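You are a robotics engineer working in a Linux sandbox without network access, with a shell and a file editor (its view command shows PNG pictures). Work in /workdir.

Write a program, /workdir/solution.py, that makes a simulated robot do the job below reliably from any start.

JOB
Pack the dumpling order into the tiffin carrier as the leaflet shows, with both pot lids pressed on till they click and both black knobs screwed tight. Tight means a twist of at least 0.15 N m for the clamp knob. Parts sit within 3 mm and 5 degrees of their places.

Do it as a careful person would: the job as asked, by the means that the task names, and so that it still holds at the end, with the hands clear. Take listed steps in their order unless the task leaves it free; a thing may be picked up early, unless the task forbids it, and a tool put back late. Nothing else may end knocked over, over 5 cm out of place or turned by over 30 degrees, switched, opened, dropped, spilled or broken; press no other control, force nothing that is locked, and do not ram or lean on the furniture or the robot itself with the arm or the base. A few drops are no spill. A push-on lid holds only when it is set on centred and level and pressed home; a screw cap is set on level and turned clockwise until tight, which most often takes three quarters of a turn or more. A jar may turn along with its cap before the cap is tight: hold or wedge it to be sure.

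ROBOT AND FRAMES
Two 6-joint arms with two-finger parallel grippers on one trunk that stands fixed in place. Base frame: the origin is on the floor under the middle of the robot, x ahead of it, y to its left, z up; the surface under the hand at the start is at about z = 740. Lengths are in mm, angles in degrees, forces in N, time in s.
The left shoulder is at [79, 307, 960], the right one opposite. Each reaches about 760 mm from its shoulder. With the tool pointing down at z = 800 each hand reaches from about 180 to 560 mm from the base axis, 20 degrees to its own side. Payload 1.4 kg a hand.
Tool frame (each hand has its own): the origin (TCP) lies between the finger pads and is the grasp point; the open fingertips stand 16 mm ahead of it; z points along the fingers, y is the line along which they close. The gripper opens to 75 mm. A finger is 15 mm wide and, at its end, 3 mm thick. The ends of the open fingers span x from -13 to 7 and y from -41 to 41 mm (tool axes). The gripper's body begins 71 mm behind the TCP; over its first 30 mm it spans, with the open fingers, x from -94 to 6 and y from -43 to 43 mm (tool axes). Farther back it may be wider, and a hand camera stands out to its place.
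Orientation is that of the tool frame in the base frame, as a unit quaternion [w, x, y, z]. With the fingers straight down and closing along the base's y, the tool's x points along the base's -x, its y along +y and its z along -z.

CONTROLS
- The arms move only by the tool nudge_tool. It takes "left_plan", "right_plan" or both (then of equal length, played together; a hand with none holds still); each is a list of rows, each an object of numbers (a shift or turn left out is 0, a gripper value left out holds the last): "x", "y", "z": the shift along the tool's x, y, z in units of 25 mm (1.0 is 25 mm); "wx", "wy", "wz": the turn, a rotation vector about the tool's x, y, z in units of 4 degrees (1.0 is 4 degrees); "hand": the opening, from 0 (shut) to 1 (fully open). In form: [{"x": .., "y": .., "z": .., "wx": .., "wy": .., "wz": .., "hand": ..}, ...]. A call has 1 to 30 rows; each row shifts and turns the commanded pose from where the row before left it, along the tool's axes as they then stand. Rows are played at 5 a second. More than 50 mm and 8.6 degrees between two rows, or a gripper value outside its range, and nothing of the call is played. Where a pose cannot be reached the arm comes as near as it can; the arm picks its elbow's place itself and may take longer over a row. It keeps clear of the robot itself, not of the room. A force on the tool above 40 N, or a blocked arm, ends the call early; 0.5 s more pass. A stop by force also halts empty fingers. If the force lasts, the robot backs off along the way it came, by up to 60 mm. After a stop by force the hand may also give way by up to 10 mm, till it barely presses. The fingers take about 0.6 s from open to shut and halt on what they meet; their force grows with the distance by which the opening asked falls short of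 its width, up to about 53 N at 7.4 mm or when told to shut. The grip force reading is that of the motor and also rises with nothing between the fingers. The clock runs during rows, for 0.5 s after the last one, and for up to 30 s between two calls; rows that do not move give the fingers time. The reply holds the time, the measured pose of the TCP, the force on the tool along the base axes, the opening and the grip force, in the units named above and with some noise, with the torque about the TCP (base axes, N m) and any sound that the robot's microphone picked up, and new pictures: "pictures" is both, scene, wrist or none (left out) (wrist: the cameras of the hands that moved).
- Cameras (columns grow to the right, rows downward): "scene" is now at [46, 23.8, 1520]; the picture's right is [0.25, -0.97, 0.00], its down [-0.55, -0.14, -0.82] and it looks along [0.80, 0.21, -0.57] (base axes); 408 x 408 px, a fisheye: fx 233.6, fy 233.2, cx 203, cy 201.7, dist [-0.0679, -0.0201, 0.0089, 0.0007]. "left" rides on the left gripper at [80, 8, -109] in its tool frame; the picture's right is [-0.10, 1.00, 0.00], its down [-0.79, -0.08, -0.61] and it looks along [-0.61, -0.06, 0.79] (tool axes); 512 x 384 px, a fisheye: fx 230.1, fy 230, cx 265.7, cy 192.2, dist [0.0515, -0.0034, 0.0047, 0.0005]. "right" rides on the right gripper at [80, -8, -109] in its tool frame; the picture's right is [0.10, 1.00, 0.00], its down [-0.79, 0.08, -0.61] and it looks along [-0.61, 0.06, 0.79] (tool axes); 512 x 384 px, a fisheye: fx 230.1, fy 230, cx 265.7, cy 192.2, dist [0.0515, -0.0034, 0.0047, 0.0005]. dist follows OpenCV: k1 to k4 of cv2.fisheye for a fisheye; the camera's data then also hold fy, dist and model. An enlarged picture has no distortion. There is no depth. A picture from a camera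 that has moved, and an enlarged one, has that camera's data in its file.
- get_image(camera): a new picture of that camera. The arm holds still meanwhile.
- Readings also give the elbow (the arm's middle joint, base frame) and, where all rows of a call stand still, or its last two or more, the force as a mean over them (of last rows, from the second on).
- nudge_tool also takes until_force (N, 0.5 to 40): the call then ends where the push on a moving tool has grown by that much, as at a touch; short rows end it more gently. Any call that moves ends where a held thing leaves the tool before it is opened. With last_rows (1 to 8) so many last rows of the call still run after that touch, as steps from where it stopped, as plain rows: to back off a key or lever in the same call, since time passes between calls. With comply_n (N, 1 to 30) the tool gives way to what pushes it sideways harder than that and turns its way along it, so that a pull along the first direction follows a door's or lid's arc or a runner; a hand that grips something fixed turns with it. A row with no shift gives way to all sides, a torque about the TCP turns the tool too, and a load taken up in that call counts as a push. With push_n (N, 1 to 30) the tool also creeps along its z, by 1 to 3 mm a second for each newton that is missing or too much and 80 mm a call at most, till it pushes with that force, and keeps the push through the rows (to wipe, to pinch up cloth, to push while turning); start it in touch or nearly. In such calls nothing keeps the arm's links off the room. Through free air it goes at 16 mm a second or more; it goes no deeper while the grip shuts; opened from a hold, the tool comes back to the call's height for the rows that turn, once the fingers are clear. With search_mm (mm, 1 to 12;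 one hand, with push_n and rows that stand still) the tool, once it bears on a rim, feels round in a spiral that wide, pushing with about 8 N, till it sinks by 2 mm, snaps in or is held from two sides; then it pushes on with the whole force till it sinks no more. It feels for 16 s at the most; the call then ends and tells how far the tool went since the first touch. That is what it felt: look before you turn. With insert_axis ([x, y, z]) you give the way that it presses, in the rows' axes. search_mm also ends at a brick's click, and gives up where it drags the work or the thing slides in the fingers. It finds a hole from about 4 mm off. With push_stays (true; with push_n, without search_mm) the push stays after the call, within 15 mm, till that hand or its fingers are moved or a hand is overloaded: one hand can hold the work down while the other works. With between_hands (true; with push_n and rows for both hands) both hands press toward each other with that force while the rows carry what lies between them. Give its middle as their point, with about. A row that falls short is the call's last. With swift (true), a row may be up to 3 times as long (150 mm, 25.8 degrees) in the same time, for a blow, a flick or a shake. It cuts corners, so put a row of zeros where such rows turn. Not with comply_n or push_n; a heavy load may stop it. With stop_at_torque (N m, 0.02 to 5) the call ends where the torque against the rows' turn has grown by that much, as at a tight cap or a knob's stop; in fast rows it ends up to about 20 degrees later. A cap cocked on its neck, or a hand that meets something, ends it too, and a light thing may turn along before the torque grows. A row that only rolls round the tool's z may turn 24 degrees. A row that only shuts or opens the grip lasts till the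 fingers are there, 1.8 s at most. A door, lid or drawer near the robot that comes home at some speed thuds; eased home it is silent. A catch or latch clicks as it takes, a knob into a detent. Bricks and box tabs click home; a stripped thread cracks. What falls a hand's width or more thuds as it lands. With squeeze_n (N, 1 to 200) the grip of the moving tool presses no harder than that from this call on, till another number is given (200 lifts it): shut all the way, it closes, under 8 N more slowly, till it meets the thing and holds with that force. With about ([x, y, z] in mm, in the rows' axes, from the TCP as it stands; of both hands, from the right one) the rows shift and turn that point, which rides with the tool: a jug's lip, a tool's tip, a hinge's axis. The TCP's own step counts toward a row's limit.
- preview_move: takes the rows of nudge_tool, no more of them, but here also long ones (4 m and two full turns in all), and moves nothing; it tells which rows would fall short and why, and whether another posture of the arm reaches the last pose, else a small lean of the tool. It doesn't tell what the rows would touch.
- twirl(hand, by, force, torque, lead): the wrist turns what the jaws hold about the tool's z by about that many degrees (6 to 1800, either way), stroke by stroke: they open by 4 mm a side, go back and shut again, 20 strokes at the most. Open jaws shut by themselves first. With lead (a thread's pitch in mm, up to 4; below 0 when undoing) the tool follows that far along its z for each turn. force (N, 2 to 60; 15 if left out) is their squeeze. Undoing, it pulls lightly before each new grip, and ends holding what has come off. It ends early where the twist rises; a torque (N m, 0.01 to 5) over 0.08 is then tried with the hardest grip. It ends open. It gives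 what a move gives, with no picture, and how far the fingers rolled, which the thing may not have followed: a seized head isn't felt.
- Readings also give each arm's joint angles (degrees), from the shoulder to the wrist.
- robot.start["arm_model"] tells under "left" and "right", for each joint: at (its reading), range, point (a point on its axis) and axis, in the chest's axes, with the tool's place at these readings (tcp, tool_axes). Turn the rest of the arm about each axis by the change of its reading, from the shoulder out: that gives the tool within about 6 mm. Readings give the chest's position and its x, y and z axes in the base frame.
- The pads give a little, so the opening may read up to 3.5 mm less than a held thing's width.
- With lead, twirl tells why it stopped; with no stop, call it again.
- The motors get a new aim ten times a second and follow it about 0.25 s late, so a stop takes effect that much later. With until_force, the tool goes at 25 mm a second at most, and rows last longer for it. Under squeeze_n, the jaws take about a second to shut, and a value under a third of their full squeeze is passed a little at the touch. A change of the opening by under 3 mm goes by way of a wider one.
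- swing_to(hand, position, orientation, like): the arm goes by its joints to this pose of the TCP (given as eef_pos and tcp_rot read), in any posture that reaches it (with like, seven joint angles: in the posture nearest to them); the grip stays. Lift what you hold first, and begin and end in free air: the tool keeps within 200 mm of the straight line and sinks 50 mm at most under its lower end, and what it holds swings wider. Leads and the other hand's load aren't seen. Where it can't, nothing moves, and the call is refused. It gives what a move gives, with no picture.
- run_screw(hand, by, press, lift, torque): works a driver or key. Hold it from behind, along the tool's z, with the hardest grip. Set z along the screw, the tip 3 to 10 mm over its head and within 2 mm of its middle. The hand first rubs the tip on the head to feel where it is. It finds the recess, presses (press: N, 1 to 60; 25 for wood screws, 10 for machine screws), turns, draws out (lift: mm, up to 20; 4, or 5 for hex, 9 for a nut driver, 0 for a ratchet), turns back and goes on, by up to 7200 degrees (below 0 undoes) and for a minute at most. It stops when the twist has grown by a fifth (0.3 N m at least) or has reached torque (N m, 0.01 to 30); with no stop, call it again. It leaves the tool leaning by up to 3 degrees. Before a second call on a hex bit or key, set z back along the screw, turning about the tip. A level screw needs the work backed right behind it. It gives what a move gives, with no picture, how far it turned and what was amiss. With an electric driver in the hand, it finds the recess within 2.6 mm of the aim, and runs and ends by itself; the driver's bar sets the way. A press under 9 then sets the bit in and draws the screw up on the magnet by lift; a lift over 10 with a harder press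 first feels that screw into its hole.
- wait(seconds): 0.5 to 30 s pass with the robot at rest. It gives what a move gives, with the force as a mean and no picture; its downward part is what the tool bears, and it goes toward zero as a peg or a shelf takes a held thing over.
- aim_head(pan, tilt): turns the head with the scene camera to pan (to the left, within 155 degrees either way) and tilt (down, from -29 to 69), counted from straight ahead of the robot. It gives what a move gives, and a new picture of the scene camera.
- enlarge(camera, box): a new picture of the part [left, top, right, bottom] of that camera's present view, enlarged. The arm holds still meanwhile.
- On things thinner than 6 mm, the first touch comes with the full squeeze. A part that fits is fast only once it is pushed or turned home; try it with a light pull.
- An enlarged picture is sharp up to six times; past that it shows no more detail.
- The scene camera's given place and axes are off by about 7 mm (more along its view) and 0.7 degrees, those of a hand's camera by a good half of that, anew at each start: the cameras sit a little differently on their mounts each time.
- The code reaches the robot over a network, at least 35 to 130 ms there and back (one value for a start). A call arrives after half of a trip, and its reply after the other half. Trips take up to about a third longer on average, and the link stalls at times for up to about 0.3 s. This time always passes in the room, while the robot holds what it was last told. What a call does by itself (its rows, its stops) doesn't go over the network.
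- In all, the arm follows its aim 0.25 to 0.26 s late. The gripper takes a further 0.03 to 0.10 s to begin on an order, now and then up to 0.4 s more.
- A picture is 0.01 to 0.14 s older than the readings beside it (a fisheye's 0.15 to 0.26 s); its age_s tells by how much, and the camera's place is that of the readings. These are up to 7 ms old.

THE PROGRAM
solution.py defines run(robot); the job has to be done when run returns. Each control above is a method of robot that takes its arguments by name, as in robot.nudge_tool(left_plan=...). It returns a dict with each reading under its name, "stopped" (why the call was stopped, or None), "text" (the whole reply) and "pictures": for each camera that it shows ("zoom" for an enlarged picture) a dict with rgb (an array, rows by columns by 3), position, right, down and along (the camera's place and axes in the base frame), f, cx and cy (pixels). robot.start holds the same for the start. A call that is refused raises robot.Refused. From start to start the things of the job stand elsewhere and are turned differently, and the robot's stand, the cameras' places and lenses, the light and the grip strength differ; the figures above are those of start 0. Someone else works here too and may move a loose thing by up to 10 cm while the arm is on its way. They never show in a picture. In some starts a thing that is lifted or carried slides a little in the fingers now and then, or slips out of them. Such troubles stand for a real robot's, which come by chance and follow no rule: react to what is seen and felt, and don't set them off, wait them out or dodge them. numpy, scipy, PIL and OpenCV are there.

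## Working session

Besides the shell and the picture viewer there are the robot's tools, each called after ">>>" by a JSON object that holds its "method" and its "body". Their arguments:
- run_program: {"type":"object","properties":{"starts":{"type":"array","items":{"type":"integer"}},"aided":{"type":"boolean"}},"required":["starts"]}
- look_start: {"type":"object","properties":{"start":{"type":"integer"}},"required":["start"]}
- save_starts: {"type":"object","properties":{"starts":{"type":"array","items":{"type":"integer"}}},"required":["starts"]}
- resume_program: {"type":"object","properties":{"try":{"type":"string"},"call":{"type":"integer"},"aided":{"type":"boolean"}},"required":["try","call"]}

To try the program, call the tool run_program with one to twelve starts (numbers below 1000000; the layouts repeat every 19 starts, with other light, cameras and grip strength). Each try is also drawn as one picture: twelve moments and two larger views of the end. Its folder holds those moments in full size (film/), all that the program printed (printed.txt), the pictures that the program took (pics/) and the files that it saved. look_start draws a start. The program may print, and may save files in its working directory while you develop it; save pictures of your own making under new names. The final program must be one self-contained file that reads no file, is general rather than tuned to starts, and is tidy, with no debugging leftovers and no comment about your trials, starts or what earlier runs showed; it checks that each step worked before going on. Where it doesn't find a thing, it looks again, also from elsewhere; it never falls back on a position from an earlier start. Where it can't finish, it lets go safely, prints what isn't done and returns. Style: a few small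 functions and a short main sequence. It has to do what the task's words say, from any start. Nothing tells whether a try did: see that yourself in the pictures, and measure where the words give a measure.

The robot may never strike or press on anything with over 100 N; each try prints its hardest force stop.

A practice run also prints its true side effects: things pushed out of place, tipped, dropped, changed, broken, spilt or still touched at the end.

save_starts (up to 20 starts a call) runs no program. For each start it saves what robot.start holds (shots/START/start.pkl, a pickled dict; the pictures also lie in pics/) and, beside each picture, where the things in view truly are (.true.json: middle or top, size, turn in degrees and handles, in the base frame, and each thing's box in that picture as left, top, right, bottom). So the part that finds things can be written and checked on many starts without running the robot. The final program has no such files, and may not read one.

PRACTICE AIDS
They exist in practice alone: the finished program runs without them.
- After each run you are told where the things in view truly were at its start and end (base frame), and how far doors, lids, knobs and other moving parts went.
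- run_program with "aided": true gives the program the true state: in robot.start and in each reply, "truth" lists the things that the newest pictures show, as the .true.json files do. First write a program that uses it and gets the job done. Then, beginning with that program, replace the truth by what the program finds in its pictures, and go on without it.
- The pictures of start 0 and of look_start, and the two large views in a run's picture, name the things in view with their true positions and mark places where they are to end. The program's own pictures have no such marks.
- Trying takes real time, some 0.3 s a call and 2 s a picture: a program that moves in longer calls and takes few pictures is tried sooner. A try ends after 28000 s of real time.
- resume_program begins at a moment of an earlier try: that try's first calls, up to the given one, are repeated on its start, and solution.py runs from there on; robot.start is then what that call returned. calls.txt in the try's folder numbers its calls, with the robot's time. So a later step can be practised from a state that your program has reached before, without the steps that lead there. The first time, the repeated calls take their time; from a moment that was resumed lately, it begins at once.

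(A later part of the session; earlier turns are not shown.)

```bash
cd /workdir; cat src/a_geometry.py src/b_shapes.py
```

```text
"""Packs the dumpling order into the tiffin carrier, in the leaflet's order."""
import collections
import functools
import itertools

import cv2
import numpy as np
from numpy.linalg import inv, norm
from scipy import ndimage
from scipy.spatial import ConvexHull
from scipy.spatial.transform import Rotation

# ---------------------------------------------------------------- geometry (mm, degrees)

TABLE = 740.0
UP = np.array([0.0, 0.0, 1.0])
DOWN = np.diag([-1.0, 1.0, -1.0])       # tool axes with the fingers straight down


def rot(*vector):
    """The turn by a rotation vector: three numbers, or an array of any number of vectors."""
    v = np.array(vector if len(vector) == 3 else vector[0], float)
    return Rotation.from_rotvec(v.reshape(-1, 3), degrees=True).as_matrix().reshape(v.shape + (3,))


def rotvec(R):
    return Rotation.from_matrix(R[:3, :3]).as_rotvec(degrees=True)


def pose(p=(0, 0, 0), R=np.eye(3)):
    T = np.zeros(np.broadcast_shapes(np.shape(p)[:-1], R.shape[:-2]) + (4, 4))
    T[..., :3, :3], T[..., :3, 3], T[..., 3, 3] = R, p, 1
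    return T


def flat(x, y, z, yaw=0.0):
    return pose((x, y, z), rot(0, 0, yaw))


def apply(T, points):
    return np.asarray(points) @ T[..., :3, :3].swapaxes(-1, -2) + (T[..., None, :3, 3] if T.ndim > 2 else T[:3, 3])


def shifted(T, shift, turn=(0, 0, 0)):
    """T shifted along, and turned on the spot about, the base axes."""
    return pose(T[..., :3, 3] + shift, rot(turn) @ T[..., :3, :3])


def backed(T, distance):
    """A tool pose drawn back along the fingers."""
    return T @ pose(-np.multiply.outer(distance, UP))


def gap(A, B):
    """The shift and turn (base axes) that take pose A to pose B."""
    return np.r_[B[:3, 3] - A[:3, 3], rotvec(B[:3, :3] @ A[:3, :3].T)]


def unit(v):
    return v / (norm(v, axis=-1, keepdims=True) + 1e-12)


def wrap(angle, period=360):
    return (angle + period / 2) % period - period / 2


def yaw_of(T):
    return np.degrees(np.arctan2(T[1, 0], T[0, 0]))


def tilt_of(T):
    return np.degrees(np.arccos(np.clip(T[..., 2, 2], -1, 1)))


# ---------------------------------------------------------------- the shapes of the parts

# How an edge shows: its inner side has a hue (centre, half width, least saturation) or a brightness.
HUES = {"red": (0, 13, .35), "sauce": (20, 11, .4), "wood": (25, 10, .35), "yellow": (47, 11, .35),
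        "leaf": (82, 22, .3), "green": (134, 20, .3), "blue": (207, 14, .3), "navy": (224, 14, .4),
        "cream": (42, 22, .1)}
LOOKS = list(HUES) + ["light", "dark", "any"]


def outline(length, width, radius, z, x=0.0, steps=9):
    """Points round a level rectangle with rounded corners, anticlockwise."""
    points = []
    for k, (sx, sy) in enumerate([(1, 1), (-1, 1), (-1, -1), (1, -1)]):
        a = np.radians(90 * k + np.linspace(0, 90, steps))
        points.append(np.c_[x + sx * (length / 2 - radius) + radius * np.cos(a),
                            sy * (width / 2 - radius) + radius * np.sin(a), np.full(steps, z)])
    return np.vstack(points)


def circle(diameter, z, x=0.0):
    a = np.radians(np.arange(0, 360, 10))
    return np.c_[x + diameter / 2 * np.cos(a), diameter / 2 * np.sin(a), np.full(len(a), z)]


def turned(*profile, x=0.0):
    return np.vstack([circle(diameter, z, x) for diameter, z in profile])


def box(xs, ys, zs):
    return np.array(list(itertools.product(xs, ys, zs)), float)


class Shape:
    """Convex blocks (for hiding and clearance) and sampled edges (for matching with pictures)."""

    def __init__(self, period=180):
        self.period = period            # turn after which it looks the same; 0 for a round thing
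        self.blocks, self.corners = [], np.zeros((0, 3))
        self.edges = np.zeros((0, 15))  # point, tangent, two normals, tube radius, is a ring, look

    def _edge(self, a, b, n1, n2, radius, ring, look):
        count = max(1, round(norm(b - a) / 2.5))
        rest = np.r_[unit(b - a), n1, n2, radius, ring, LOOKS.index(look)]
        return [np.r_[a + (b - a) * (k + .5) / count, rest] for k in range(count)]

    def block(self, points):
        planes = np.unique(ConvexHull(points).equations.round(4), axis=0)
        middle = (points.min(0) + points.max(0)) / 2
        self.blocks.append((points, planes, middle, norm(points - middle, axis=1).max()))
        self.corners = np.vstack([self.corners, points])
        self.size = norm(self.corners, axis=1).max()
        return self

    @functools.lru_cache(None)
    def cloud(self, spacing):
        """Points all over the blocks' faces."""
        points = []
        for block, *_ in self.blocks:
            for corners in block[ConvexHull(block).simplices]:
                n = int(norm(corners - np.roll(corners, 1, 0), axis=1).max() / spacing) + 1
                points.append(np.array([(i, j, n - i - j) for i in range(n + 1) for j in range(n + 1 - i)]) @ corners / n)
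        points = np.vstack([self.corners] + points)
        return points[np.unique((points / spacing).round(), axis=0, return_index=True)[1]]

    def contour(self, points, look, where=lambda point: True):
        """The silhouette of the points' convex hull, from wherever it is seen."""
        hull, rows = ConvexHull(points), []
        for face, neighbours in enumerate(hull.neighbors):
            for k, other in enumerate(neighbours):
                n1, n2 = hull.equations[face, :3], hull.equations[other, :3]
                if other > face and n1 @ n2 < .9999:
                    rows += self._edge(*points[np.delete(hull.simplices[face], k)], n1, n2, 0, 0, look)
        self.edges = np.vstack([self.edges] + [row for row in rows if where(row)])
        return self

    def body(self, points, look):
        return self.block(points).contour(points, look)

    def ring(self, points, look, side=1, radius=0.0):
        """A level loop seen from above; what has the look lies inside it (side 1) or outside (-1)."""
        rows = []
        for a, b in zip(points, np.roll(points, -1, 0)):
            rows += self._edge(a, b, UP, side * np.cross(unit(b - a), UP), radius, 1, look)
        self.edges = np.vstack([self.edges] + rows)
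        return self


ROD, ROD_TOP = 96.0, 151.0              # from the middle to a rod or an eye; a rod's height
PLATE, TIN_HEIGHT, TIN_FLOOR, EYE_TOP, RIDGE, STRAP = 7.2, 35.3, 3.0, 27.0, 14.0, 3.0
BAYS, RINGS = (-49.5, 49.5, 0.0), (-55.0, 55.0)


def with_eyes(shape, diameter, low, high):
    for x in (-ROD, ROD):
        shape.block(turned((diameter, low), (diameter, high), x=x)[::3]).ring(circle(6.8, high, x), "light", -1)
        shape.contour(turned((diameter, max(low, high - 2.5)), (diameter, high), x=x), "light",
                      where=lambda p: abs(p[0]) > 91)
    return shape


def tin_shape(colour):
    shape = Shape().block(box((-80, 80), (-37, 37), (0, TIN_FLOOR)))
    outer, inner = outline(170, 84, 16, 0, steps=3), outline(165, 79, 13.5, 0, steps=3)
    for k in range(len(outer)):
        foot = np.vstack([outer[[k - 1, k]], inner[[k - 1, k]]])
        shape.block(np.vstack([foot, foot + TIN_HEIGHT * UP]))
    shape.contour(np.vstack([outline(167.3, 81.1, 15, z) for z in (0, 34)]), colour, where=lambda p: p[2] < 30)
    rim = outline(167.7, 81.6, 14.8, 33.9)
    shape.ring(rim, colour, 1, -1.4).ring(rim, "dark", 1, 1.4)
    return with_eyes(shape, 18.6, EYE_TOP - 3, EYE_TOP)


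def frame_shape():
    shape = Shape().block(np.vstack([outline(212, 80.5, 31, z, steps=4) for z in (0, PLATE)]))
    shape.ring(outline(212, 80.5, 31, 4), "light")
    for x in (-ROD, ROD):
        rod = turned((5.8, PLATE), (5.8, ROD_TOP - 2.5), (4, ROD_TOP - .3), x=x)
        shape.block(rod[::3]).contour(rod, "any")
    return shape


def cover_shape():
    shape = Shape().block(np.vstack([outline(170, 84, 16, z, steps=3) for z in (0, 2.5)]))
    shape.block(box((-75, 75), (-11.5, 11.5), (2.5, RIDGE))).ring(outline(166.3, 80.4, 14.6, 2.7), "light")
    shape.contour(np.vstack([outline(170.5, 85, 16.5, z) for z in (.5, 3)]), "dark")
    return with_eyes(shape, 18.3, 0, 2.5)


def handle_shape():
    shape = Shape().block(box((-88, 88), (-9.3, 9.3), (0, STRAP))).block(box((-51, 51), (-2.5, 2.5), (STRAP, 37)))
    shape.contour(box((-86, 86), (-9.3, 9.3), (2.5, STRAP)), "light", where=lambda p: abs(p[0]) < 85)
    shape.body(turned((14.4, -34), (14.4, 34))[:, ::-1] + (0, 0, 34.7), "wood")
    return with_eyes(shape, 20.7, 0, STRAP)


def parcel_shape(width=27.7):
    """A parcel, squeezed to this width."""
    layers = [(64, 22, 3, 0), (67.4, 27, 3, 4), (67, 27.7, 3, 8), (62, 26.5, 3, 12), (51, 20.6, 3, 14.5)]
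    coarse, fine = (np.vstack([outline(*layer, steps=steps) for layer in layers]) * (1, width / 27.7, 1) for steps in (2, 3))
    return Shape().block(coarse).contour(fine, "leaf")


def round_shape(look, *profile, sunk=0.0):
    """A turned part; sunk lowers its block's top below a ring that is seen there."""
    points = turned(*profile)
    shape = Shape(0).contour(points, look)
    return shape.block(np.minimum(points, (99, 99, profile[-1][1] - sunk))[::3])


SHAPES = {
    "frame": frame_shape(), "blue tin": tin_shape("blue"), "yellow tin": tin_shape("yellow"),
    "red tin": tin_shape("red"), "cover": cover_shape(), "handle": handle_shape(), "parcel": parcel_shape(),
    "pot": round_shape("any", (33.3, 0), (38.2, 8.6), (38.2, 21.4), sunk=1).ring(circle(33.8, 21), "sauce"),
    "dish": round_shape("navy", (25.5, 0), (35, 10), (35, 20)),
    "lid": round_shape("green", (44.7, 0), (45, 8.6), (44, 9.5)),
    "knob": round_shape("dark", (18.7, 0), (25.7, 5.6), (25.7, 13.4)),
}


@functools.lru_cache(None)
def hand_shape(width):
    """The gripper in its tool frame, opened to this width."""
    shape = Shape().block(box((-94, 6), (-43, 43), (-101, -71))).block(box((-76, -12), (-32, 32), (-195, -101)))
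    tip, knee, root = box((-7, 7), (0, 3), [16]), box((-22, 8), (0, 7), [-12]), box((-70, 8), (0, 26), [-71])
    for side, piece in itertools.product((-1, 1), (np.vstack([tip, knee]), np.vstack([knee, root]))):
        shape.block((piece + (0, width / 2, 0)) * (1, side, 1))
    return shape


CAMERA_SHAPE = Shape().block(box((62, 98), (-25, 25), (-130, -94)))
FOREARM_SHAPE, WRIST_SHAPE = (Shape().block(box(xs, (-32, 32), zs))
                              for xs, zs in (((-30, 275), (20, 92)), ((-30, 104), (-35, 45))))


def fingertips_shape(width):
    """The outline of the two fingertips as their camera sees it."""
    tip = np.vstack([box((-2.7, 7.9), (-1, 1.6), [11.6]), box((-20.6, 8), [-.7], [-8]), box((-8, 8), [5.1], [-8])])
    shape = Shape().block(box((-40, 40), (-40, 40), (0, 1)))
    for side in (-1, 1):
        shape.contour((tip + (0, width / 2, 0)) * (1, side, 1), "dark", where=lambda p: p[2] > -7)
    return shape


class Thing:
    """A part, hand or camera, with its pose relative to what carries it (None: the room)."""
    margin = 0.7                        # how far round it edges count as hidden

    def __init__(self, kind, T, parent=None):
        self.kind, self.shape, self.parent, self.local = kind, SHAPES.get(kind), None, T
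        self.attach(parent)

    @property
    def T(self):
        return self.parent.T @ self.local if self.parent else self.local

    @T.setter
    def T(self, T):
        T = inv(self.parent.T) @ T if self.parent else T
        self.local = pose(T[:3, 3], rot(rotvec(T)))

    @property
    def at(self):
        return self.T[:3, 3]

    def attach(self, parent):
        T = self.T
        self.parent = parent
        self.T = T

    def rides_on(self, other):
        return self is other or bool(self.parent and self.parent.rides_on(other))

    def may_hide(self, other, eye):
        sights = np.array([self.at, other.at]) - eye
        ranges = norm(sights, axis=1)
        sizes = np.array([self.shape.size, other.shape.size]) / ranges
        return sizes.max() >= 1 or np.arccos(min(sights[0] @ sights[1] / ranges.prod(), 1)) < np.arcsin(sizes).sum()

    def hides(self, points, eye, margin=-0.8):
        """Which of the points it hides from the eye."""
        back = inv(self.T)
        points, eye = apply(back, points), apply(back, eye)
        rays, hidden = eye - points, np.zeros(len(points), bool)
        for _, planes, middle, radius in self.shape.blocks:
            t = np.clip(((middle - points) * rays).sum(1) / (rays * rays).sum(1), 0, 1)
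            near = np.flatnonzero(norm(points + t[:, None] * rays - middle, axis=1) < radius + margin + 1)
            if len(near):
                out = points[near] @ planes[:, :3].T + planes[:, 3] - margin
                rate = rays[near] @ planes[:, :3].T + 1e-12
                enter = np.where(rate < 0, -out / rate, 0).max(1)
                hidden[near] |= enter < np.where(rate > 0, -out / rate, 1).min(1)
        return hidden

    def distance(self, points):
        """About how far each point lies outside it."""
        points = apply(inv(self.T), points)
        return np.min([(points @ planes[:, :3].T + planes[:, 3]).max(1) for _, planes, _, _ in self.shape.blocks], 0)
```

```bash
cd /workdir; cat src/c_vision.py src/d_survey.py
```

```text
# ---------------------------------------------------------------- matching shapes with pictures

def camera_pose(picture):
    return pose(picture["position"], Rotation.from_matrix(
        np.c_[picture["right"], picture["down"], picture["along"]]).as_matrix())


def has_hue(hsv, look):
    """0 to 1: how well colours agree with a hue of HUES."""
    centre, width, saturation = HUES[look]
    return np.clip(1.5 - abs(wrap(hsv[..., 0] - centre)) / width, 0, 1) * np.clip(
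        (hsv[..., 1] / saturation - .7) / .6, 0, 1)


class View:
    """A picture, white-balanced and scaled to its grey, and the camera that took it."""

    def __init__(self, picture, camera):
        self.camera, self.dist = camera, picture.get("dist")
        self.f = np.array([picture["f"], picture.get("fy", picture["f"])])
        self.centre = np.array([picture["cx"], picture["cy"]])
        rgb = cv2.GaussianBlur(picture["rgb"].astype(np.float32), (0, 0), .7)
        some = rgb[::4, ::4].reshape(-1, 3)
        greys = some[(np.ptp(some, axis=1) < .2 * some.max(1)) & (some.max(1) > 70)]
        self.grey = np.float32(np.median(greys, 0) if len(greys) > 200 else 120)
        self.rgb = rgb / self.grey
        self.size = np.array(rgb.shape[1::-1])

    def pixels(self, points):
        x, y, z = np.moveaxis(apply(inv(self.camera.T), points), -1, 0)
        scale = 1 / np.maximum(z, 1e-3)
        if self.dist is not None:
            r = np.hypot(x, y) + 1e-9
            t = np.arctan2(r, z)
            scale = t * np.polyval([*self.dist[::-1], 1], t * t) / r
        return np.stack([x * scale, y * scale], -1) * self.f + self.centre

    def shows(self, points, border=4):
        uv = self.pixels(points)
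        ahead = unit(apply(inv(self.camera.T), points))[..., 2] > .5
        return ahead & (uv > border).all(-1) & (uv < self.size - border).all(-1)

    def colours(self, uv):
        uv = uv.astype(np.float32)
        return cv2.remap(self.rgb, uv[..., 0], uv[..., 1], cv2.INTER_LINEAR, borderMode=cv2.BORDER_REPLICATE)

    def edges(self, thing, others):
        """The thing's visible edge samples: points and outward normals (in its own frame), and looks."""
        e, eye = thing.shape.edges, apply(inv(thing.T), self.camera.at)
        sight = unit(eye - e[:, :3])
        facing1, facing2 = (sight * e[:, 6:9]).sum(1), (sight * e[:, 9:12]).sum(1)
        keep = np.where(e[:, 13] > 0, facing1 > .15, facing1 * facing2 < 0)
        e, sight = e[keep], sight[keep]
        normals = unit(np.cross(e[:, 3:6], sight))
        normals *= np.sign((normals * (e[:, 9:12] + e[:, 6:9] * (1 - e[:, 13:14]))).sum(1))[:, None]
        points = e[:, :3] + e[:, 12:13] * normals
        world = apply(thing.T, points)
        keep = self.shows(world)
        for other in others:
            if keep.any() and other.may_hide(thing, self.camera.at):
                keep[keep] = ~other.hides(world[keep], self.camera.at, -1.2 if other is thing else other.margin)
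        return points[keep], normals[keep], e[keep, 14].astype(int)

    def match(self, points, normals, looks, reach):
        """Seeks each edge within reach (mm) along its normal: its offset in mm, its clarity, and px per mm."""
        uv = self.pixels(points)
        along = np.cross(normals, unit(points - self.camera.at))
        tangent, step = unit(self.pixels(points + along) - uv), self.pixels(points + normals) - uv
        across = tangent[:, ::-1] * (1, -1)
        scale = (step * across).sum(1)
        across, scale = across * np.sign(scale)[:, None], abs(scale)
        reach = np.clip(reach * scale, 1.5, 60)
        half = int(reach.max()) + 4
        offsets = np.arange(-half, half + 1.0)
        line = uv[:, None] + offsets[None, :, None] * across[:, None]
        rgb = sum(self.colours(line + k * tangent[:, None]) for k in (-1.2, 0, 1.2)) / 3
        fall = (rgb[:, 1:-3] - rgb[:, 3:-1]) / (.25 + 1.25 * rgb[:, 2:-2].max(-1, keepdims=True))
        score, hsv = norm(fall, axis=-1) / 1.73, cv2.cvtColor(rgb, cv2.COLOR_RGB2HSV)
        for index in np.unique(looks):
            rows, look = looks == index, LOOKS[index]
            if look in HUES:
                hue = has_hue(hsv[rows], look)
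                score[rows] *= 2 * np.clip(hue[:, :-4] - hue[:, 4:], 0, .5)
            elif look != "any":
                brighter = hsv[rows, 1:-3, 2] > hsv[rows, 3:-1, 2]
                score[rows] *= brighter == (look == "light")
        offsets = offsets[2:-2]
        peaks = (score[:, 1:-1] >= score[:, :-2]) & (score[:, 1:-1] > score[:, 2:])
        near = np.exp(-(offsets[1:-1] / reach[:, None]) ** 2) * (abs(offsets[1:-1]) <= reach[:, None])
        rated = np.sqrt(np.minimum(score[:, 1:-1], .25)) * peaks * near
        rows, best = np.arange(len(uv)), rated.argmax(1) + 1
        a, b, c = score[rows, best - 1], score[rows, best], score[rows, best + 1]
        offset = offsets[best] + np.clip((a - c) / np.minimum(2 * (a - 2 * b + c), -1e-9), -.5, .5)
        return offset / scale, np.clip(b / .03 - .7, 0, 1) * (rated.max(1) > 0), scale


def compare(edges, nodes, reach):
    """A row for each edge sample: its offset, clarity and noise, and how each node's motion would move it."""
    rows = {}
    for view, thing, points, normals, looks in edges:
        points, normals = apply(thing.T, points), normals @ thing.T[:3, :3].T
        offset, clarity, scale = view.match(points, normals, looks, reach)
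        slopes = np.zeros((len(points), len(nodes), 6))
        for k, node in enumerate(nodes):
            if sign := thing.rides_on(node) - view.camera.rides_on(node):
                axes = sign * node.T[:3, :3]
                slopes[:, k] = np.c_[normals @ axes, np.radians(np.cross(points - node.at, normals)) @ axes]
        rows.setdefault(thing, []).append(
            np.c_[offset, clarity, np.hypot(.35 / scale, .2), slopes.reshape(len(points), -1)])
    return {thing: np.vstack(parts) for thing, parts in rows.items()}


def fit(views, things, others, free, reach=6.0):
    """Moves the free things, hands and cameras till the things' edges agree with the views.

    free maps each to how far it may be off along and about its own x, y and z. others may hide edges.
    Returns for each thing the share of its visible edges that were found, and their number.
    """
    nodes = list(free)
    prior = np.concatenate([1 / np.maximum(free[node], 1e-3) ** 2 for node in nodes] or [[]])
    moved, drift = np.zeros(len(prior)), np.inf
    for _ in range(14):
        if drift > 2:
            edges = [(view, thing, *view.edges(thing, others)) for view in views for thing in things
                     if view.shows(apply(thing.T, thing.shape.corners[::7]), -30).any()]
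            edges, drift = [entry for entry in edges if len(entry[2]) > 2], 0
        rows = compare(edges, nodes, reach)
        if not rows or not nodes:
            break
        table = np.vstack(list(rows.values()))
        offset, clarity, noise, J = table[:, 0], table[:, 1], table[:, 2], table[:, 3:]
        step = np.zeros(len(prior))
        for spread in reach * np.array([.7, .5, .35, .25, .2]):
            weight = .2 * clarity / noise ** 2 / (1 + ((offset - J @ step) / np.hypot(noise, spread)) ** 2) ** 2
            step = np.linalg.solve(J.T * weight @ J + np.diag(prior), J.T @ (weight * offset) - prior * moved)
        for node, (shift, turn) in zip(nodes, step.reshape(-1, 2, 3)):
            node.local = node.local @ pose(shift, rot(turn))
        travel = np.percentile(abs(J @ step), 95)
        moved, drift = moved + step, drift + travel
        if travel < .15 * reach:
            if reach <= 1.2:
                break
            reach = max(reach * .45, 1.2)
    found = {thing: (r[:, 1] * (abs(r[:, 0]) < 2 * r[:, 2] + .2)) for thing, r in rows.items()}
    return {thing: (found[thing].mean(), len(found[thing])) if thing in found else (0, 0) for thing in things}


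def agreement(shares):
    """The share of all edges that were found; each thing counts by the root of its number of edges."""
    share, seen = np.array(list(shares.values()) or [(0, 0)]).T
    return share @ np.sqrt(seen) / max(np.sqrt(seen).sum(), 1)


# ---------------------------------------------------------------- finding things on the table

# For each kind: how many there are; the look, length and width of the patch it makes, and the heights that this spans.
KIT = {"blue tin": (1, "blue", 166, 80, (0, 34)), "yellow tin": (1, "yellow", 166, 80, (0, 34)),
       "red tin": (1, "red", 166, 80, (0, 34)), "cover": (1, "cream", 166, 80, (3, 3)),
       "parcel": (6, "leaf", 67, 27, (3, 13)), "pot": (2, "sauce", 33, 33, (21, 21)),
       "dish": (1, "dish", 33, 33, (5, 20)), "lid": (2, "green", 45, 45, (1, 9)),
       "handle": (1, "wood", 68, 17, (35, 35)), "frame": (1, "plain", 200, 70, (4, 4)),
       "knob": (2, "dark", 25, 25, (4, 13))}
CELL, CORNER, CELLS = 2.0, np.array([220.0, -640.0]), (370, 710)     # the grid of the top view


def level(shift, turn):
    """The freedom (see fit) of a thing that lies flat."""
    return np.array([shift, shift, 0, 0, 0, turn])


def patch(length, width, yaw, smear, size):
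    """A template: a rounded rectangle, turned by yaw and drawn out along x as a height is in the top view."""
    rim = outline(length, width, width / 2 if length == width else width / 4, 0) @ rot(0, 0, yaw).T
    cells = np.vstack([rim + (s * smear / 2, 0, 0) for s in (-1, 1)])[:, 1::-1] / CELL + size // 2
    return cv2.fillConvexPoly(np.zeros((size, size), np.float32), cv2.convexHull(cells.round().astype(np.int32)), 1)


def strongest_line(image):
    """The nearly level line across the image where it rises most, as its row at each column."""
    rise = np.clip(ndimage.gaussian_filter1d(image, 1.5, axis=0, order=1), 0, .03)
    columns = np.arange(image.shape[1])
    lines = np.arange(20, len(image) - 20)[:, None, None] + np.outer(np.linspace(-.05, .05, 21), columns - columns.mean())
    totals = rise[lines.round().astype(int), columns].sum(-1)
    return lines[np.unravel_index(totals.argmax(), totals.shape)]


def mosaic(views, points):
    """The colours at the points, each from the view that has it farthest inside, all at one exposure."""
    rgb, depth = np.zeros(points.shape, np.float32), np.zeros(points.shape[:2])
    for view in views:
        uv = view.pixels(points)
        colours, inside = view.colours(uv) * view.grey, np.minimum(uv, view.size - uv).min(-1) * view.shows(points, 0)
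        both = (inside > 2) & (depth > 2)
        if both.sum() > 200:
            colours *= np.median((rgb[both] + 1) / (colours[both] + 1), 0)
        rgb[inside > depth], depth = colours[inside > depth], np.maximum(inside, depth)
    return rgb, depth > 0


def lighting(value, bare):
    """The smooth brightness of the bare table."""
    u, v = np.indices(CELLS) / 400
    terms = np.dstack([u ** i * v ** j for i in range(3) for j in range(5 - i)])
    A, b = terms[bare][::9], np.log(value[bare][::9] + .01)
    smooth = np.median(b)
    for spread in (.25, .15, .1, .06, .05, .05):
        weight = 1 / (1 + ((b - smooth) / spread) ** 2) ** 2
        factors = np.linalg.solve(A.T * weight @ A + np.eye(A.shape[1]) * .003, A.T @ (weight * b))
        smooth = A @ factors
    return np.exp(np.clip(terms @ factors, -.6, .6))


def cells_of(points):
    """The grid's cells under the points, as an index."""
    cells = np.clip(((points[..., :2] - CORNER) / CELL).round().astype(int), 0, np.subtract(CELLS, 1))
    return cells[..., 0], cells[..., 1]


def distance_from(things, eye=np.array([0, 0, 1e7])):
    """For each cell, how far it is from those that the things hide from the eye."""
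    mask = np.zeros(CELLS, np.uint8)
    mask[0, 0] = 1
    for thing in things:
        for points, *_ in thing.shape.blocks:
            rays = apply(thing.T, points) - eye
            cells = np.c_[cells_of(eye + rays * (TABLE - eye[2]) / rays[:, 2:])[::-1]]
            cv2.fillConvexPoly(mask, cv2.convexHull(cells.astype(np.int32)), 1)
    return CELL * cv2.distanceTransform(1 - mask, cv2.DIST_L2, 5)


class TopView:
    """One camera's views laid out on the table's plane, in units of the table's own grey."""

    def __init__(self, views, bounds=None):
        self.views, self.eye = views, views[0].camera.at
        self.xy = np.moveaxis(np.indices(CELLS), 0, -1) * CELL + CORNER
        rgb, seen = mosaic(views, np.dstack([self.xy, np.full(CELLS, TABLE)]))
        middle = seen & (self.xy[..., 0] > 450) & (self.xy[..., 0] < 720) & (abs(self.xy[..., 1]) < 450)
        self.hsv = cv2.cvtColor(rgb / np.median(rgb[middle if middle.sum() > 999 else seen], 0), cv2.COLOR_RGB2HSV)
        self.bounds = front, wall = bounds or (
            CORNER[0] + CELL * strongest_line(-self.hsv[:150, 150:450, 1]).max() + 10,
            CORNER[1] + CELL * (500 + strongest_line(self.hsv[120:280, 500:, 2].T).min()))
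        self.table = (self.xy[..., 0] > front - 5) & (self.xy[..., 1] < wall + 5) & seen
        self.hsv[..., 2] /= lighting(self.hsv[..., 2], self.table & (self.evidence("plain") > .9)
                                     & (self.hsv[..., 1] < .1) & (self.xy[..., 0] < front + 480))

    def evidence(self, look):
        _, saturation, value = np.moveaxis(self.hsv, -1, 0)
        if look == "dish":
            return np.maximum(self.evidence("navy"), self.evidence("red") * .7)
        if look == "dark":
            return np.clip((.75 - value) / .15, 0, 1) * (saturation < .25)
        if look == "cream":
            return has_hue(self.hsv, look) * (value > .85) * (saturation < .3)
        if look == "plain":
            return np.clip((.12 - ndimage.morphological_gradient(ndimage.gaussian_filter(value, .7), 3)) / .06, 0, 1)
        return has_hue(self.hsv, look)

    def candidates(self, kind, z, taken):
        """Poses, best first, at which a thing of this kind may stand at height z."""
        count, look, length, width, (low, high) = KIT[kind]
        scale = (self.eye[2] - TABLE) / (self.eye[2] - z - (low + high) / 2)
        evidence = np.float32(self.evidence(look) * (self.table & ~taken))
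        yaws, size = np.arange(0, 180 if length > width else 1, 5), int((length * scale + 80) / CELL) | 1
        scores, around = [], np.maximum(evidence, self.hsv[..., 2] > 1.4)
        for yaw in yaws:
            inner, outer = (patch(length * scale + rim, width * scale + rim, yaw, .8 * (high - low), size)
                            for rim in (0, 16))
            scores.append(cv2.filter2D(evidence, -1, inner / inner.sum())
                          - .6 * cv2.filter2D(around, -1, (outer - inner) / (outer - inner).sum()))
        best, yaw = np.max(scores, 0), yaws[np.argmax(scores, 0)]
        for _ in range(count + 5):
            cell = np.unravel_index(best.argmax(), CELLS)
            if best[cell] < .2:
                return
            yield flat(*(self.eye[:2] + (self.xy[cell] - self.eye[:2]) / scale), z, yaw[cell])
            best[norm(self.xy - self.xy[cell], axis=-1) < .45 * (width + length / 2)] = 0

    def find(self, kind, count, known, z=TABLE, among=False):
        """Up to count more things of this kind, beside (or among) the known ones, each checked against its edges."""
        rated, taken = [], [thing for thing in known if thing.kind == kind and thing.at[2] > z - 9 or not among]
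        for T in self.candidates(kind, z, distance_from(taken, self.eye) == 0) if count else ():
            thing = Thing(kind, T)
            freedom = level(10, 10 * bool(thing.shape.period))
            share, seen = fit(self.views, [thing], known + [thing], {thing: freedom}, 10)[thing]
            for _ in range(2 * (.2 < share < .7)):
                share, seen = fit(self.views, [thing], known + [thing], {thing: freedom}, 14)[thing]
            if share > .45 and seen > 12 and all(norm(thing.at - t.at) > 20 for _, t in rated):
                rated.append((share, thing))
            if sum(share > .7 for share, _ in rated) >= count:
                break
        return [thing for _, thing in sorted(rated, key=lambda pair: -pair[0])[:count]]

    def strangers(self, known):
        """The height of the wall and of whatever else is on the table, each as high as its patch allows."""
        odd = (abs(self.hsv[..., 2] - .95) > .33) | (self.hsv[..., 1] > .3) | (self.evidence("cream") > .9)
        odd = ndimage.binary_opening(odd & self.table & (distance_from(known, self.eye) > 10), np.ones((3, 3)))
        labels, _ = ndimage.label(ndimage.binary_fill_holes(ndimage.binary_closing(odd, np.ones((9, 9)))))
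        heights = np.where(self.xy[..., 1] > self.bounds[1], 1700, TABLE)
        for k, (rows, _) in enumerate(ndimage.find_objects(labels)):
            if (labels == k + 1).sum() > 100:
                heights[labels == k + 1] = TABLE + min(1.3 * CELL * (rows.stop - rows.start), 400)
        return heights
```

```bash
cd /workdir; cat src/e_arm.py src/f_world.py
```

```text
# ---------------------------------------------------------------- an arm

SIDES = {"left": 1, "right": -1}
# Base, shoulder, elbow, wrist pitch, wrist yaw and roll: each joint's place on the link before it, and its axis.
JOINTS = [((60, 0, 960), 2), ((20, 0, 0), 1), ((0, 0, 264), 1), ((245, 0, 60), 1), ((74, 0, 0), 2), ((0, 0, 0), 0)]
LIMITS = np.array([(-100, 100), (-85, 115), (20, 170), (-86, 86), (-84, 84), (-114, 114)])
SLACK = np.array([.15, .45, .35, .25, .28, .18])    # degrees by which a joint trails its aim
UPPER_ARM, FOREARM, FOREARM_BEND = 264.0, np.hypot(245, 60), np.degrees(np.arctan2(60, 245))
WRIST_TO_TOOL = pose((166.3, 0, -44), rot(0, 90, 0))
# How far the readings may err: each joint, the pose of the arm's foot and that of the tool.
DOUBT = np.diag(np.r_[.5, 1, .5, 4, 1.5, 2, 9, 9, 9, .7, .7, .7, 2, 2, 2, .4, .4, .4] ** 2)


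class Setback(Exception):
    """Something is not as expected: look again and start the step afresh."""


def links(side, q):
    """The poses of the forearm, the wrist and the tool at the joint angles (any number of them)."""
    poses = [flat(0, 300 * SIDES[side], 0)]
    for (place, axis), angle in zip(JOINTS, np.moveaxis(q - (0, 0, 90, 0, 0, 0), -1, 0)):
        poses.append(poses[-1] @ pose(place, rot(np.multiply.outer(angle, np.eye(3)[axis]))))
    return poses[3], poses[4], poses[6] @ WRIST_TO_TOOL


def inverse(side, T):
    """The joint angles for tool poses (any number of them); the elbow is straight where they are too far."""
    W = T @ inv(WRIST_TO_TOOL)
    x, y, z = np.moveaxis(W[..., :3, 3] - (60, 300 * SIDES[side], 960), -1, 0)
    base = np.arctan2(y, x)
    c, s = np.cos(base)[..., None], np.sin(base)[..., None]
    ahead, aside = c * W[..., 0, :3] + s * W[..., 1, :3], c * W[..., 1, :3] - s * W[..., 0, :3]
    pitch = np.arctan2(-W[..., 2, 0], ahead[..., 0])
    r, z = np.hypot(x, y) - 20 - 74 * np.cos(pitch), z + 74 * np.sin(pitch)
    bend = np.arccos(np.clip((r * r + z * z - UPPER_ARM ** 2 - FOREARM ** 2) / (2 * UPPER_ARM * FOREARM), -1, 1))
    shoulder = np.arctan2(r, z) - np.arctan2(FOREARM * np.sin(bend), UPPER_ARM + FOREARM * np.cos(bend))
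    elbow = bend + np.radians(FOREARM_BEND)
    return np.degrees(np.stack([base, shoulder, elbow, pitch - shoulder - elbow + np.pi / 2,
                                np.arcsin(np.clip(aside[..., 0], -1, 1)), np.arctan2(-aside[..., 2], aside[..., 1])], -1))


def between(A, B, step=30.0, turn=6.0):
    """Poses from A (left out) to B in a straight line."""
    d = gap(A, B)
    count = int(max(norm(d[:3]) / step, norm(d[3:]) / turn)) + 1
    return [shifted(A, d[:3] * k / count, d[3:] * k / count) for k in range(1, count + 1)]


def sweep(start, end, step):
    """Joint angles from start (left out) to end, all joints at once."""
    return np.linspace(start, end, int((abs(end - start) * (1, 1, .8, .7, .7, .5)).max() / step) + 2)[1:]


class Arm:
    """Moves a hand to true poses. How the readings err is learnt from the hand's camera."""

    def __init__(self, robot, side):
        self.robot, self.side = robot, side
        self.errors, self.doubt = np.zeros(18), DOUBT
        self.rest = (np.zeros(6), np.zeros(3))      # what the last look left unexplained, and where
        self.parts = [Thing(kind, np.eye(4)) for kind in ("forearm", "wrist", "hand")]
        for part, shape in zip(self.parts, (FOREARM_SHAPE, WRIST_SHAPE, None)):
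            part.shape, part.margin = shape, 1.5
        self.hand, self.held = self.parts[2], None
        self.pads = Thing("pads", np.eye(4))        # carries the held thing, and shifts as that slides
        self.take(robot.start)
        self.command, self.target = self.read, self.q
        self.sense, self.bias = np.ones(6), np.zeros(6)     # each joint's last direction, and its sag
        self.camera = Thing("camera", inv(self.read) @ camera_pose(robot.start["pictures"][side]))
        self.camera.parent = self.pads.parent = self.hand
        self.whole = View(robot.start["pictures"][side], self.camera)
        usual = pose((450, 250 * SIDES[side], 800), DOWN)
        self.learn(inverse(side, usual), usual, (5, 5, 5, 99, 99, 99))

    def take(self, reply):
        w, x, y, z = reply[self.side + "_tcp_rot"]
        self.read = pose(reply[self.side + "_eef_pos"], Rotation.from_quat([x, y, z, w]).as_matrix())
        self.q, self.width = inverse(self.side, self.read), reply[self.side + "_gripper_width"]
        self.reply, self.hand.shape = reply, hand_shape(round(self.width))
        for part, T in zip(self.parts, (*self.model(self.q)[:2], self.true(self.q))):
            part.T = T

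    def model(self, q, errors=None):
        """Where the forearm, the wrist and the tool are at these readings of the joints."""
        e = self.errors if errors is None else errors
        forearm, wrist, tool = (pose(e[6:9], rot(e[9:12])) @ T for T in links(self.side, q + e[:6]))
        return forearm, wrist, tool @ pose(e[12:15], rot(e[15:]))

    def joints(self, T):
        """The readings of the joints that the model gives for tool poses."""
        e = self.errors
        return inverse(self.side, inv(pose(e[6:9], rot(e[9:12]))) @ T @ inv(pose(e[12:15], rot(e[15:])))) - e[:6]

    def room(self, T):
        """How many degrees the joints stay inside their limits at tool poses; below 0 is out of reach."""
        q = self.joints(T)
        q[..., 2] += min(self.errors[2], 0)
        return np.minimum(q - LIMITS[:, 0], LIMITS[:, 1] - q).min(-1)

    def leftover(self, T):
        return self.rest[0] * np.exp(-(norm(T[:3, 3] - self.rest[1]) / 150) ** 2)

    def true(self, q):
        T = self.model(q)[2]
        return shifted(T, *np.split(self.leftover(T), 2))

    def aim(self, T):
        return self.joints(shifted(T, *np.split(-self.leftover(T), 2)))

    def slopes(self, q):
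        T = self.model(q)[2]
        return np.array([gap(T, self.model(q, self.errors + d)[2]) for d in np.eye(18) * .01]).T / .01

    def uncertainty(self):
        """How far the hand may be off (see fit); less where it has just looked."""
        J = np.kron(np.eye(2), self.hand.T[:3, :3].T) @ self.slopes(self.q)
        play = min(1 + norm(self.hand.at - self.rest[1]) / 100, 2.5)
        return np.hypot(np.sqrt(np.diag(J @ self.doubt @ J.T)), play * np.repeat([1, .25], 3))

    def learn(self, q, T, noise=(1.5, 1.5, 1.5, .35, .35, .35)):
        """Takes in that at the readings q the hand is truly at T."""
        J, before = self.slopes(q), self.errors
        gain = self.doubt @ J.T @ inv(J @ self.doubt @ J.T + np.diag(np.square(noise)))
        for _ in range(3):
            self.errors = before + gain @ (gap(self.model(q)[2], T) + J @ (self.errors - before))
        self.doubt = self.doubt - gain @ J @ self.doubt + 1e-4 * DOUBT
        self.rest = (gap(self.model(q)[2], T), T[:3, 3].copy())

    def commands(self, path):
        """The poses to command for joint angles, each joint led by as much as its friction holds it back."""
        aims, far = [], self.target
        for q in path:
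            self.sense = np.where((q - far) * self.sense < -.1, -self.sense, self.sense)
            far = np.where((q - far) * self.sense > 0, q, far)
            aims.append(np.clip(q + self.sense * SLACK + self.bias, *(LIMITS + (-2, 2)).T))
        self.target = path[-1]
        return links(self.side, np.array(aims))[2]

    def follow(self, path, **options):
        return play({self: path}, **options)

    def move(self, goal, step=20.0, **options):
        """Goes to the goal in a straight line."""
        return self.follow([self.aim(T) for T in between(self.true(self.target), goal, step, step / 4)], **options)

    def trim(self, share=.85):
        """Makes up for how far the arm is off its aim."""
        self.bias = np.clip(self.bias + share * (self.target - self.q), -4, 4)

    def miss(self, goal, spots=((0, 0, 0),)):
        """How far the spots (tool frame) are from where the goal has them; height counts less."""
        return norm((apply(goal, spots) - apply(self.hand.T, spots)) * (1, 1, .7), axis=1).max()

    def arrive(self, goal, tolerance, spots=((0, 0, 0),), tries=6):
        """Comes down to the goal again and again, always the same way, till it is met."""
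        wanted = self.aim(goal)
        back = self.aim(shifted(goal, 5 * UP)) - wanted
        back += np.where(abs(back) > .15, np.sign(back), -self.sense) * .25
        for k in range(tries):
            self.follow([*sweep(self.target, wanted + back, 2), *(wanted + back * share for share in (1, .5, 0))])
            if self.miss(goal, spots) < tolerance or k == tries - 1:
                return
            self.trim(.5 if k else .85)

    def reset(self):
        """Sets the commanded pose anew, as after a stop it is only roughly known."""
        x, y, z, w = Rotation.from_matrix(self.command[:3, :3]).as_quat().tolist()
        self.take(self.robot.swing_to(hand=self.side, position=self.command[:3, 3].tolist(), orientation=[w, x, y, z]))
        self.bias = np.zeros(6)

    def grip(self, opening, force=200):
        self.take(self.robot.nudge_tool(**{self.side + "_plan": [{"hand": opening / 75}, {}]}, squeeze_n=force))
        return self.width

    def snap(self, around=None, size=60):
        """A view of the hand's camera: all of it, or enlarged to size (mm) round a point."""
        if around is None:
            return View(self.robot.get_image(camera=self.side)["pictures"][self.side], self.camera)
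        return enlarged(self.robot, self.side, self.whole, around, size)


def play(paths, opening=None, **options):
    """Takes each arm through its joint angles and lets it come to rest. Returns why it stopped early, if it did."""
    commands = {arm: arm.commands(path) for arm, path in paths.items()}
    stages = [{arm: arm.command for arm in paths}]
    for goals in zip(*commands.values()):
        lines = [between(stages[-1][arm], goal, 48, 8.4) for arm, goal in zip(paths, goals)]
        stages += [{arm: line[min(k, len(line) - 1)] for arm, line in zip(paths, lines)}
                   for k in range(max(map(len, lines)))]
    stages += stages[-1:] * 2
    for first in range(0, len(stages) - 1, 30):
        poses = {arm: [stage[arm] for stage in stages[first:first + 31]] for arm in paths}
        plans = {arm.side + "_plan": [row(A, B, opening) for A, B in zip(line, line[1:])] for arm, line in poses.items()}
        reply = next(iter(paths)).robot.nudge_tool(**plans, **options)
        for arm, line in poses.items():
            arm.take(reply)
            arm.command = line[-1]
            if reply["stopped"]:
                arm.target, arm.command = arm.q, arm.read
        if reply["stopped"]:
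            return reply["stopped"]


def row(A, B, opening):
    step = inv(A) @ B
    values = dict(zip(("x", "y", "z", "wx", "wy", "wz"), np.r_[step[:3, 3] / 25, rotvec(step) / 4].round(5).tolist()))
    return values if opening is None else {**values, "hand": opening / 75}


def enlarged(robot, name, whole, around, size):
    middle, half = whole.pixels(around), whole.f[0] * size / 2 / norm(around - whole.camera.at)
    half = min(max(half, whole.size[0] / 12), whole.size[1] / 2 - 1)
    middle = np.clip(middle, half, whole.size - half)
    area = [int(v) for v in (*(middle - half), *(middle + half))]
    return View(robot.enlarge(camera=name, box=area)["pictures"]["zoom"], whole.camera)


# ---------------------------------------------------------------- what is where

PARKED = np.array([0, -25, 85, 45, 0, 0.0])     # joint angles: raised, and out of the scene camera's sight
SLIDE = np.array([1.5, .5, 1.5, .3, 1.5, .5])   # how far a held thing may shift between two looks (see fit)
SCENE_PLAY = np.array([1.5, 1.5, 1.5, .15, .15, .15])
STACK = ("frame", "blue tin", "yellow tin", "red tin", "cover")


class World:
    """The things of the job as last seen, and the ways to look at them."""

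    def __init__(self, robot):
        self.robot, self.things, self.bounds, self.busy = robot, [], None, None
        self.arms = [Arm(robot, side) for side in SIDES]
        picture = robot.aim_head(pan=0, tilt=55)["pictures"]["scene"]
        self.head = Thing("camera", camera_pose(picture))
        self.whole = View(picture, self.head)

    def of_kind(self, kind):
        return [thing for thing in self.things if thing.kind == kind]

    def hiders(self):
        return self.things + [part for arm in self.arms for part in arm.parts]

    def missing(self):
        return {kind: KIT[kind][0] - len(self.of_kind(kind)) for kind in KIT if len(self.of_kind(kind)) < KIT[kind][0]}

    def stack(self):
        """The frame and the tins and cover on it, from the bottom up."""
        return sorted((thing for thing in self.things if thing.kind in STACK
                       and (thing.kind == "frame" or thing.parent in self.things)), key=lambda thing: thing.at[2])

    def forget(self, thing):
        self.things = [other for other in self.things if not other.rides_on(thing)]

    def survey(self):
        """Checks the known things and seeks the others with the scene camera; the arms must be parked."""
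        places = [(x, y, TABLE + 10) for x in (430, 690) for y in (20, -210, -440, 250, 480)]
        views = [enlarged(self.robot, "scene", self.whole, np.array(p), 320) for p in places]
        top, known = TopView(views, self.bounds), {thing: level(2, 1) for thing in self.things if not thing.parent}
        self.review(top, fit(views, self.things, self.hiders(), {self.head: SCENE_PLAY, **known}, 5))
        self.seek(top)
        if not self.bounds:
            for _ in range(2):
                fit(views, self.things, self.things,
                    {self.head: np.array([1, 1, 9, .7, .7, .1]), **{thing: level(20, 3) for thing in self.things}}, 3)
            top = TopView(views)
            self.bounds, self.ground = top.bounds, ndimage.maximum_filter(top.strangers(self.things), 25)

    def review(self, top, shares):
        """Forgets the loose things that are no longer where they were, and follows the carrier if it was moved."""
        stack = self.stack()
        for thing, (share, seen) in shares.items():
            if not thing.parent and thing not in stack[:len(stack) > 1] and share < .4 and seen > 8:
                self.forget(thing)
        if len(stack) > 1 and shares[stack[-1]][0] < .35:
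            others = [thing for thing in self.things if not thing.rides_on(stack[0])]
            for found in top.find(stack[-1].kind, 1, others, stack[-1].at[2]):
                turn = yaw_of(stack[0].T) + wrap(yaw_of(found.T) - yaw_of(stack[0].T), 180)
                stack[0].T = flat(*found.at[:2], TABLE, turn)

    def seek(self, top):
        """Seeks what is missing on the bare table, then in tins and on the carrier."""
        for kind, count in self.missing().items():
            self.things += top.find(kind, count, self.things)
        floors = [thing.at[2] + TIN_FLOOR for thing in self.stack()[1:]]
        for z in [TABLE + TIN_FLOOR] + floors[-1:] if self.bounds else ():
            for kind, count in self.missing().items():
                self.things += top.find(kind, count, self.things, z, among=True)

    def look(self, arm, free={}, close=(), reach=6.0):
        """Corrects the poses of the hand, of what it holds and of the free things. Returns how well each is seen.

        close: points and sizes for enlarged views, with which the scene camera looks too.
        """
        views = [arm.snap()] + [arm.snap(*spot) for spot in close]
        free = {arm.hand: arm.uncertainty(), **({arm.pads: SLIDE} if arm.held else {}), **free}
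        if close:
            views += [enlarged(self.robot, "scene", self.whole, np.mean([p for p, _ in close], 0), 280)]
            free[self.head] = SCENE_PLAY
        shown = [thing for thing in self.things if views[0].shows(apply(thing.T, thing.shape.corners[::5])).any()]
        loose = {thing: level(1, .5 * bool(thing.shape.period)) for thing in shown if not thing.parent}
        fit(views, shown, self.hiders(), free, reach)
        shares = fit(views, shown, self.hiders(), {**loose, **free}, 2)
        arm.learn(arm.q, arm.hand.T)
        self.views = views
        for thing in loose:
            if shares[thing][0] < .2 and shares[thing][1] > 25 and norm(thing.at - arm.camera.at) < 320:
                self.follow_up(thing, views[0])
        return collections.defaultdict(lambda: (0, 0), shares)

    def follow_up(self, thing, view):
        """Seeks a thing that isn't seen at its place round about it, in this view and with the scene camera."""
        others = [other for other in self.hiders() if other is not thing]
        for view in (view, enlarged(self.robot, "scene", self.whole, thing.at, 380)):
            for found in TopView([view], self.bounds).find(thing.kind, 1, others):
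                if norm(found.at - thing.at) < 130:
                    thing.T = found.T
                    return

    def find_fingertips(self, arm):
        """Corrects where the camera sits on the hand."""
        tips = Thing("fingertips", arm.hand.T)
        tips.shape = fingertips_shape(arm.width)
        views = [arm.snap(), arm.snap(arm.hand.at, 120)]
        return [fit(views, [tips], [], {arm.camera: np.array([4, 4, 4, 0, 0, 0])}, reach) for reach in (9, 3)][-1][tips]

    def find_bearings(self, arm):
        """Turns the hand's pose till the coloured things fall where its camera sees them."""
        view, start = arm.snap(), arm.hand.T
        hsv = cv2.cvtColor(view.rgb, cv2.COLOR_RGB2HSV)
        turns = np.array(list(itertools.product(range(-8, 9, 2), range(-12, 13, 2), range(-6, 7, 2))))
        backs = np.array([start @ inv(shifted(start, 0, turn)) for turn in turns])
        scores = -.002 * (turns ** 2).sum(1)
        for thing in self.things:
            _, look, length, width, heights = KIT[thing.kind]
            if look in ("red", "blue", "yellow", "leaf", "green"):
                seen = cv2.GaussianBlur(np.float32(has_hue(hsv, look)), (0, 0), 2)
                for rim, weight in ((-8, 1), (24, -.5)):
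                    points = apply(thing.T, outline(length + rim, width + rim, 8, np.mean(heights), steps=3))
                    points = points @ backs[:, :3, :3].transpose(0, 2, 1) + backs[:, None, :3, 3]
                    u, v = np.moveaxis(np.clip(view.pixels(points), 0, view.size - 1).astype(int), -1, 0)
                    scores += weight * (seen[v, u] * view.shows(points)).mean(1)
        arm.hand.T = shifted(start, 0, turns[scores.argmax()])
        for reach in (16, 6):
            shares = fit([view], self.things, self.hiders(), {arm.hand: np.array([8, 8, 8, 3, 3, 3])}, reach)
        arm.learn(arm.q, arm.hand.T)
        return agreement(shares)
```

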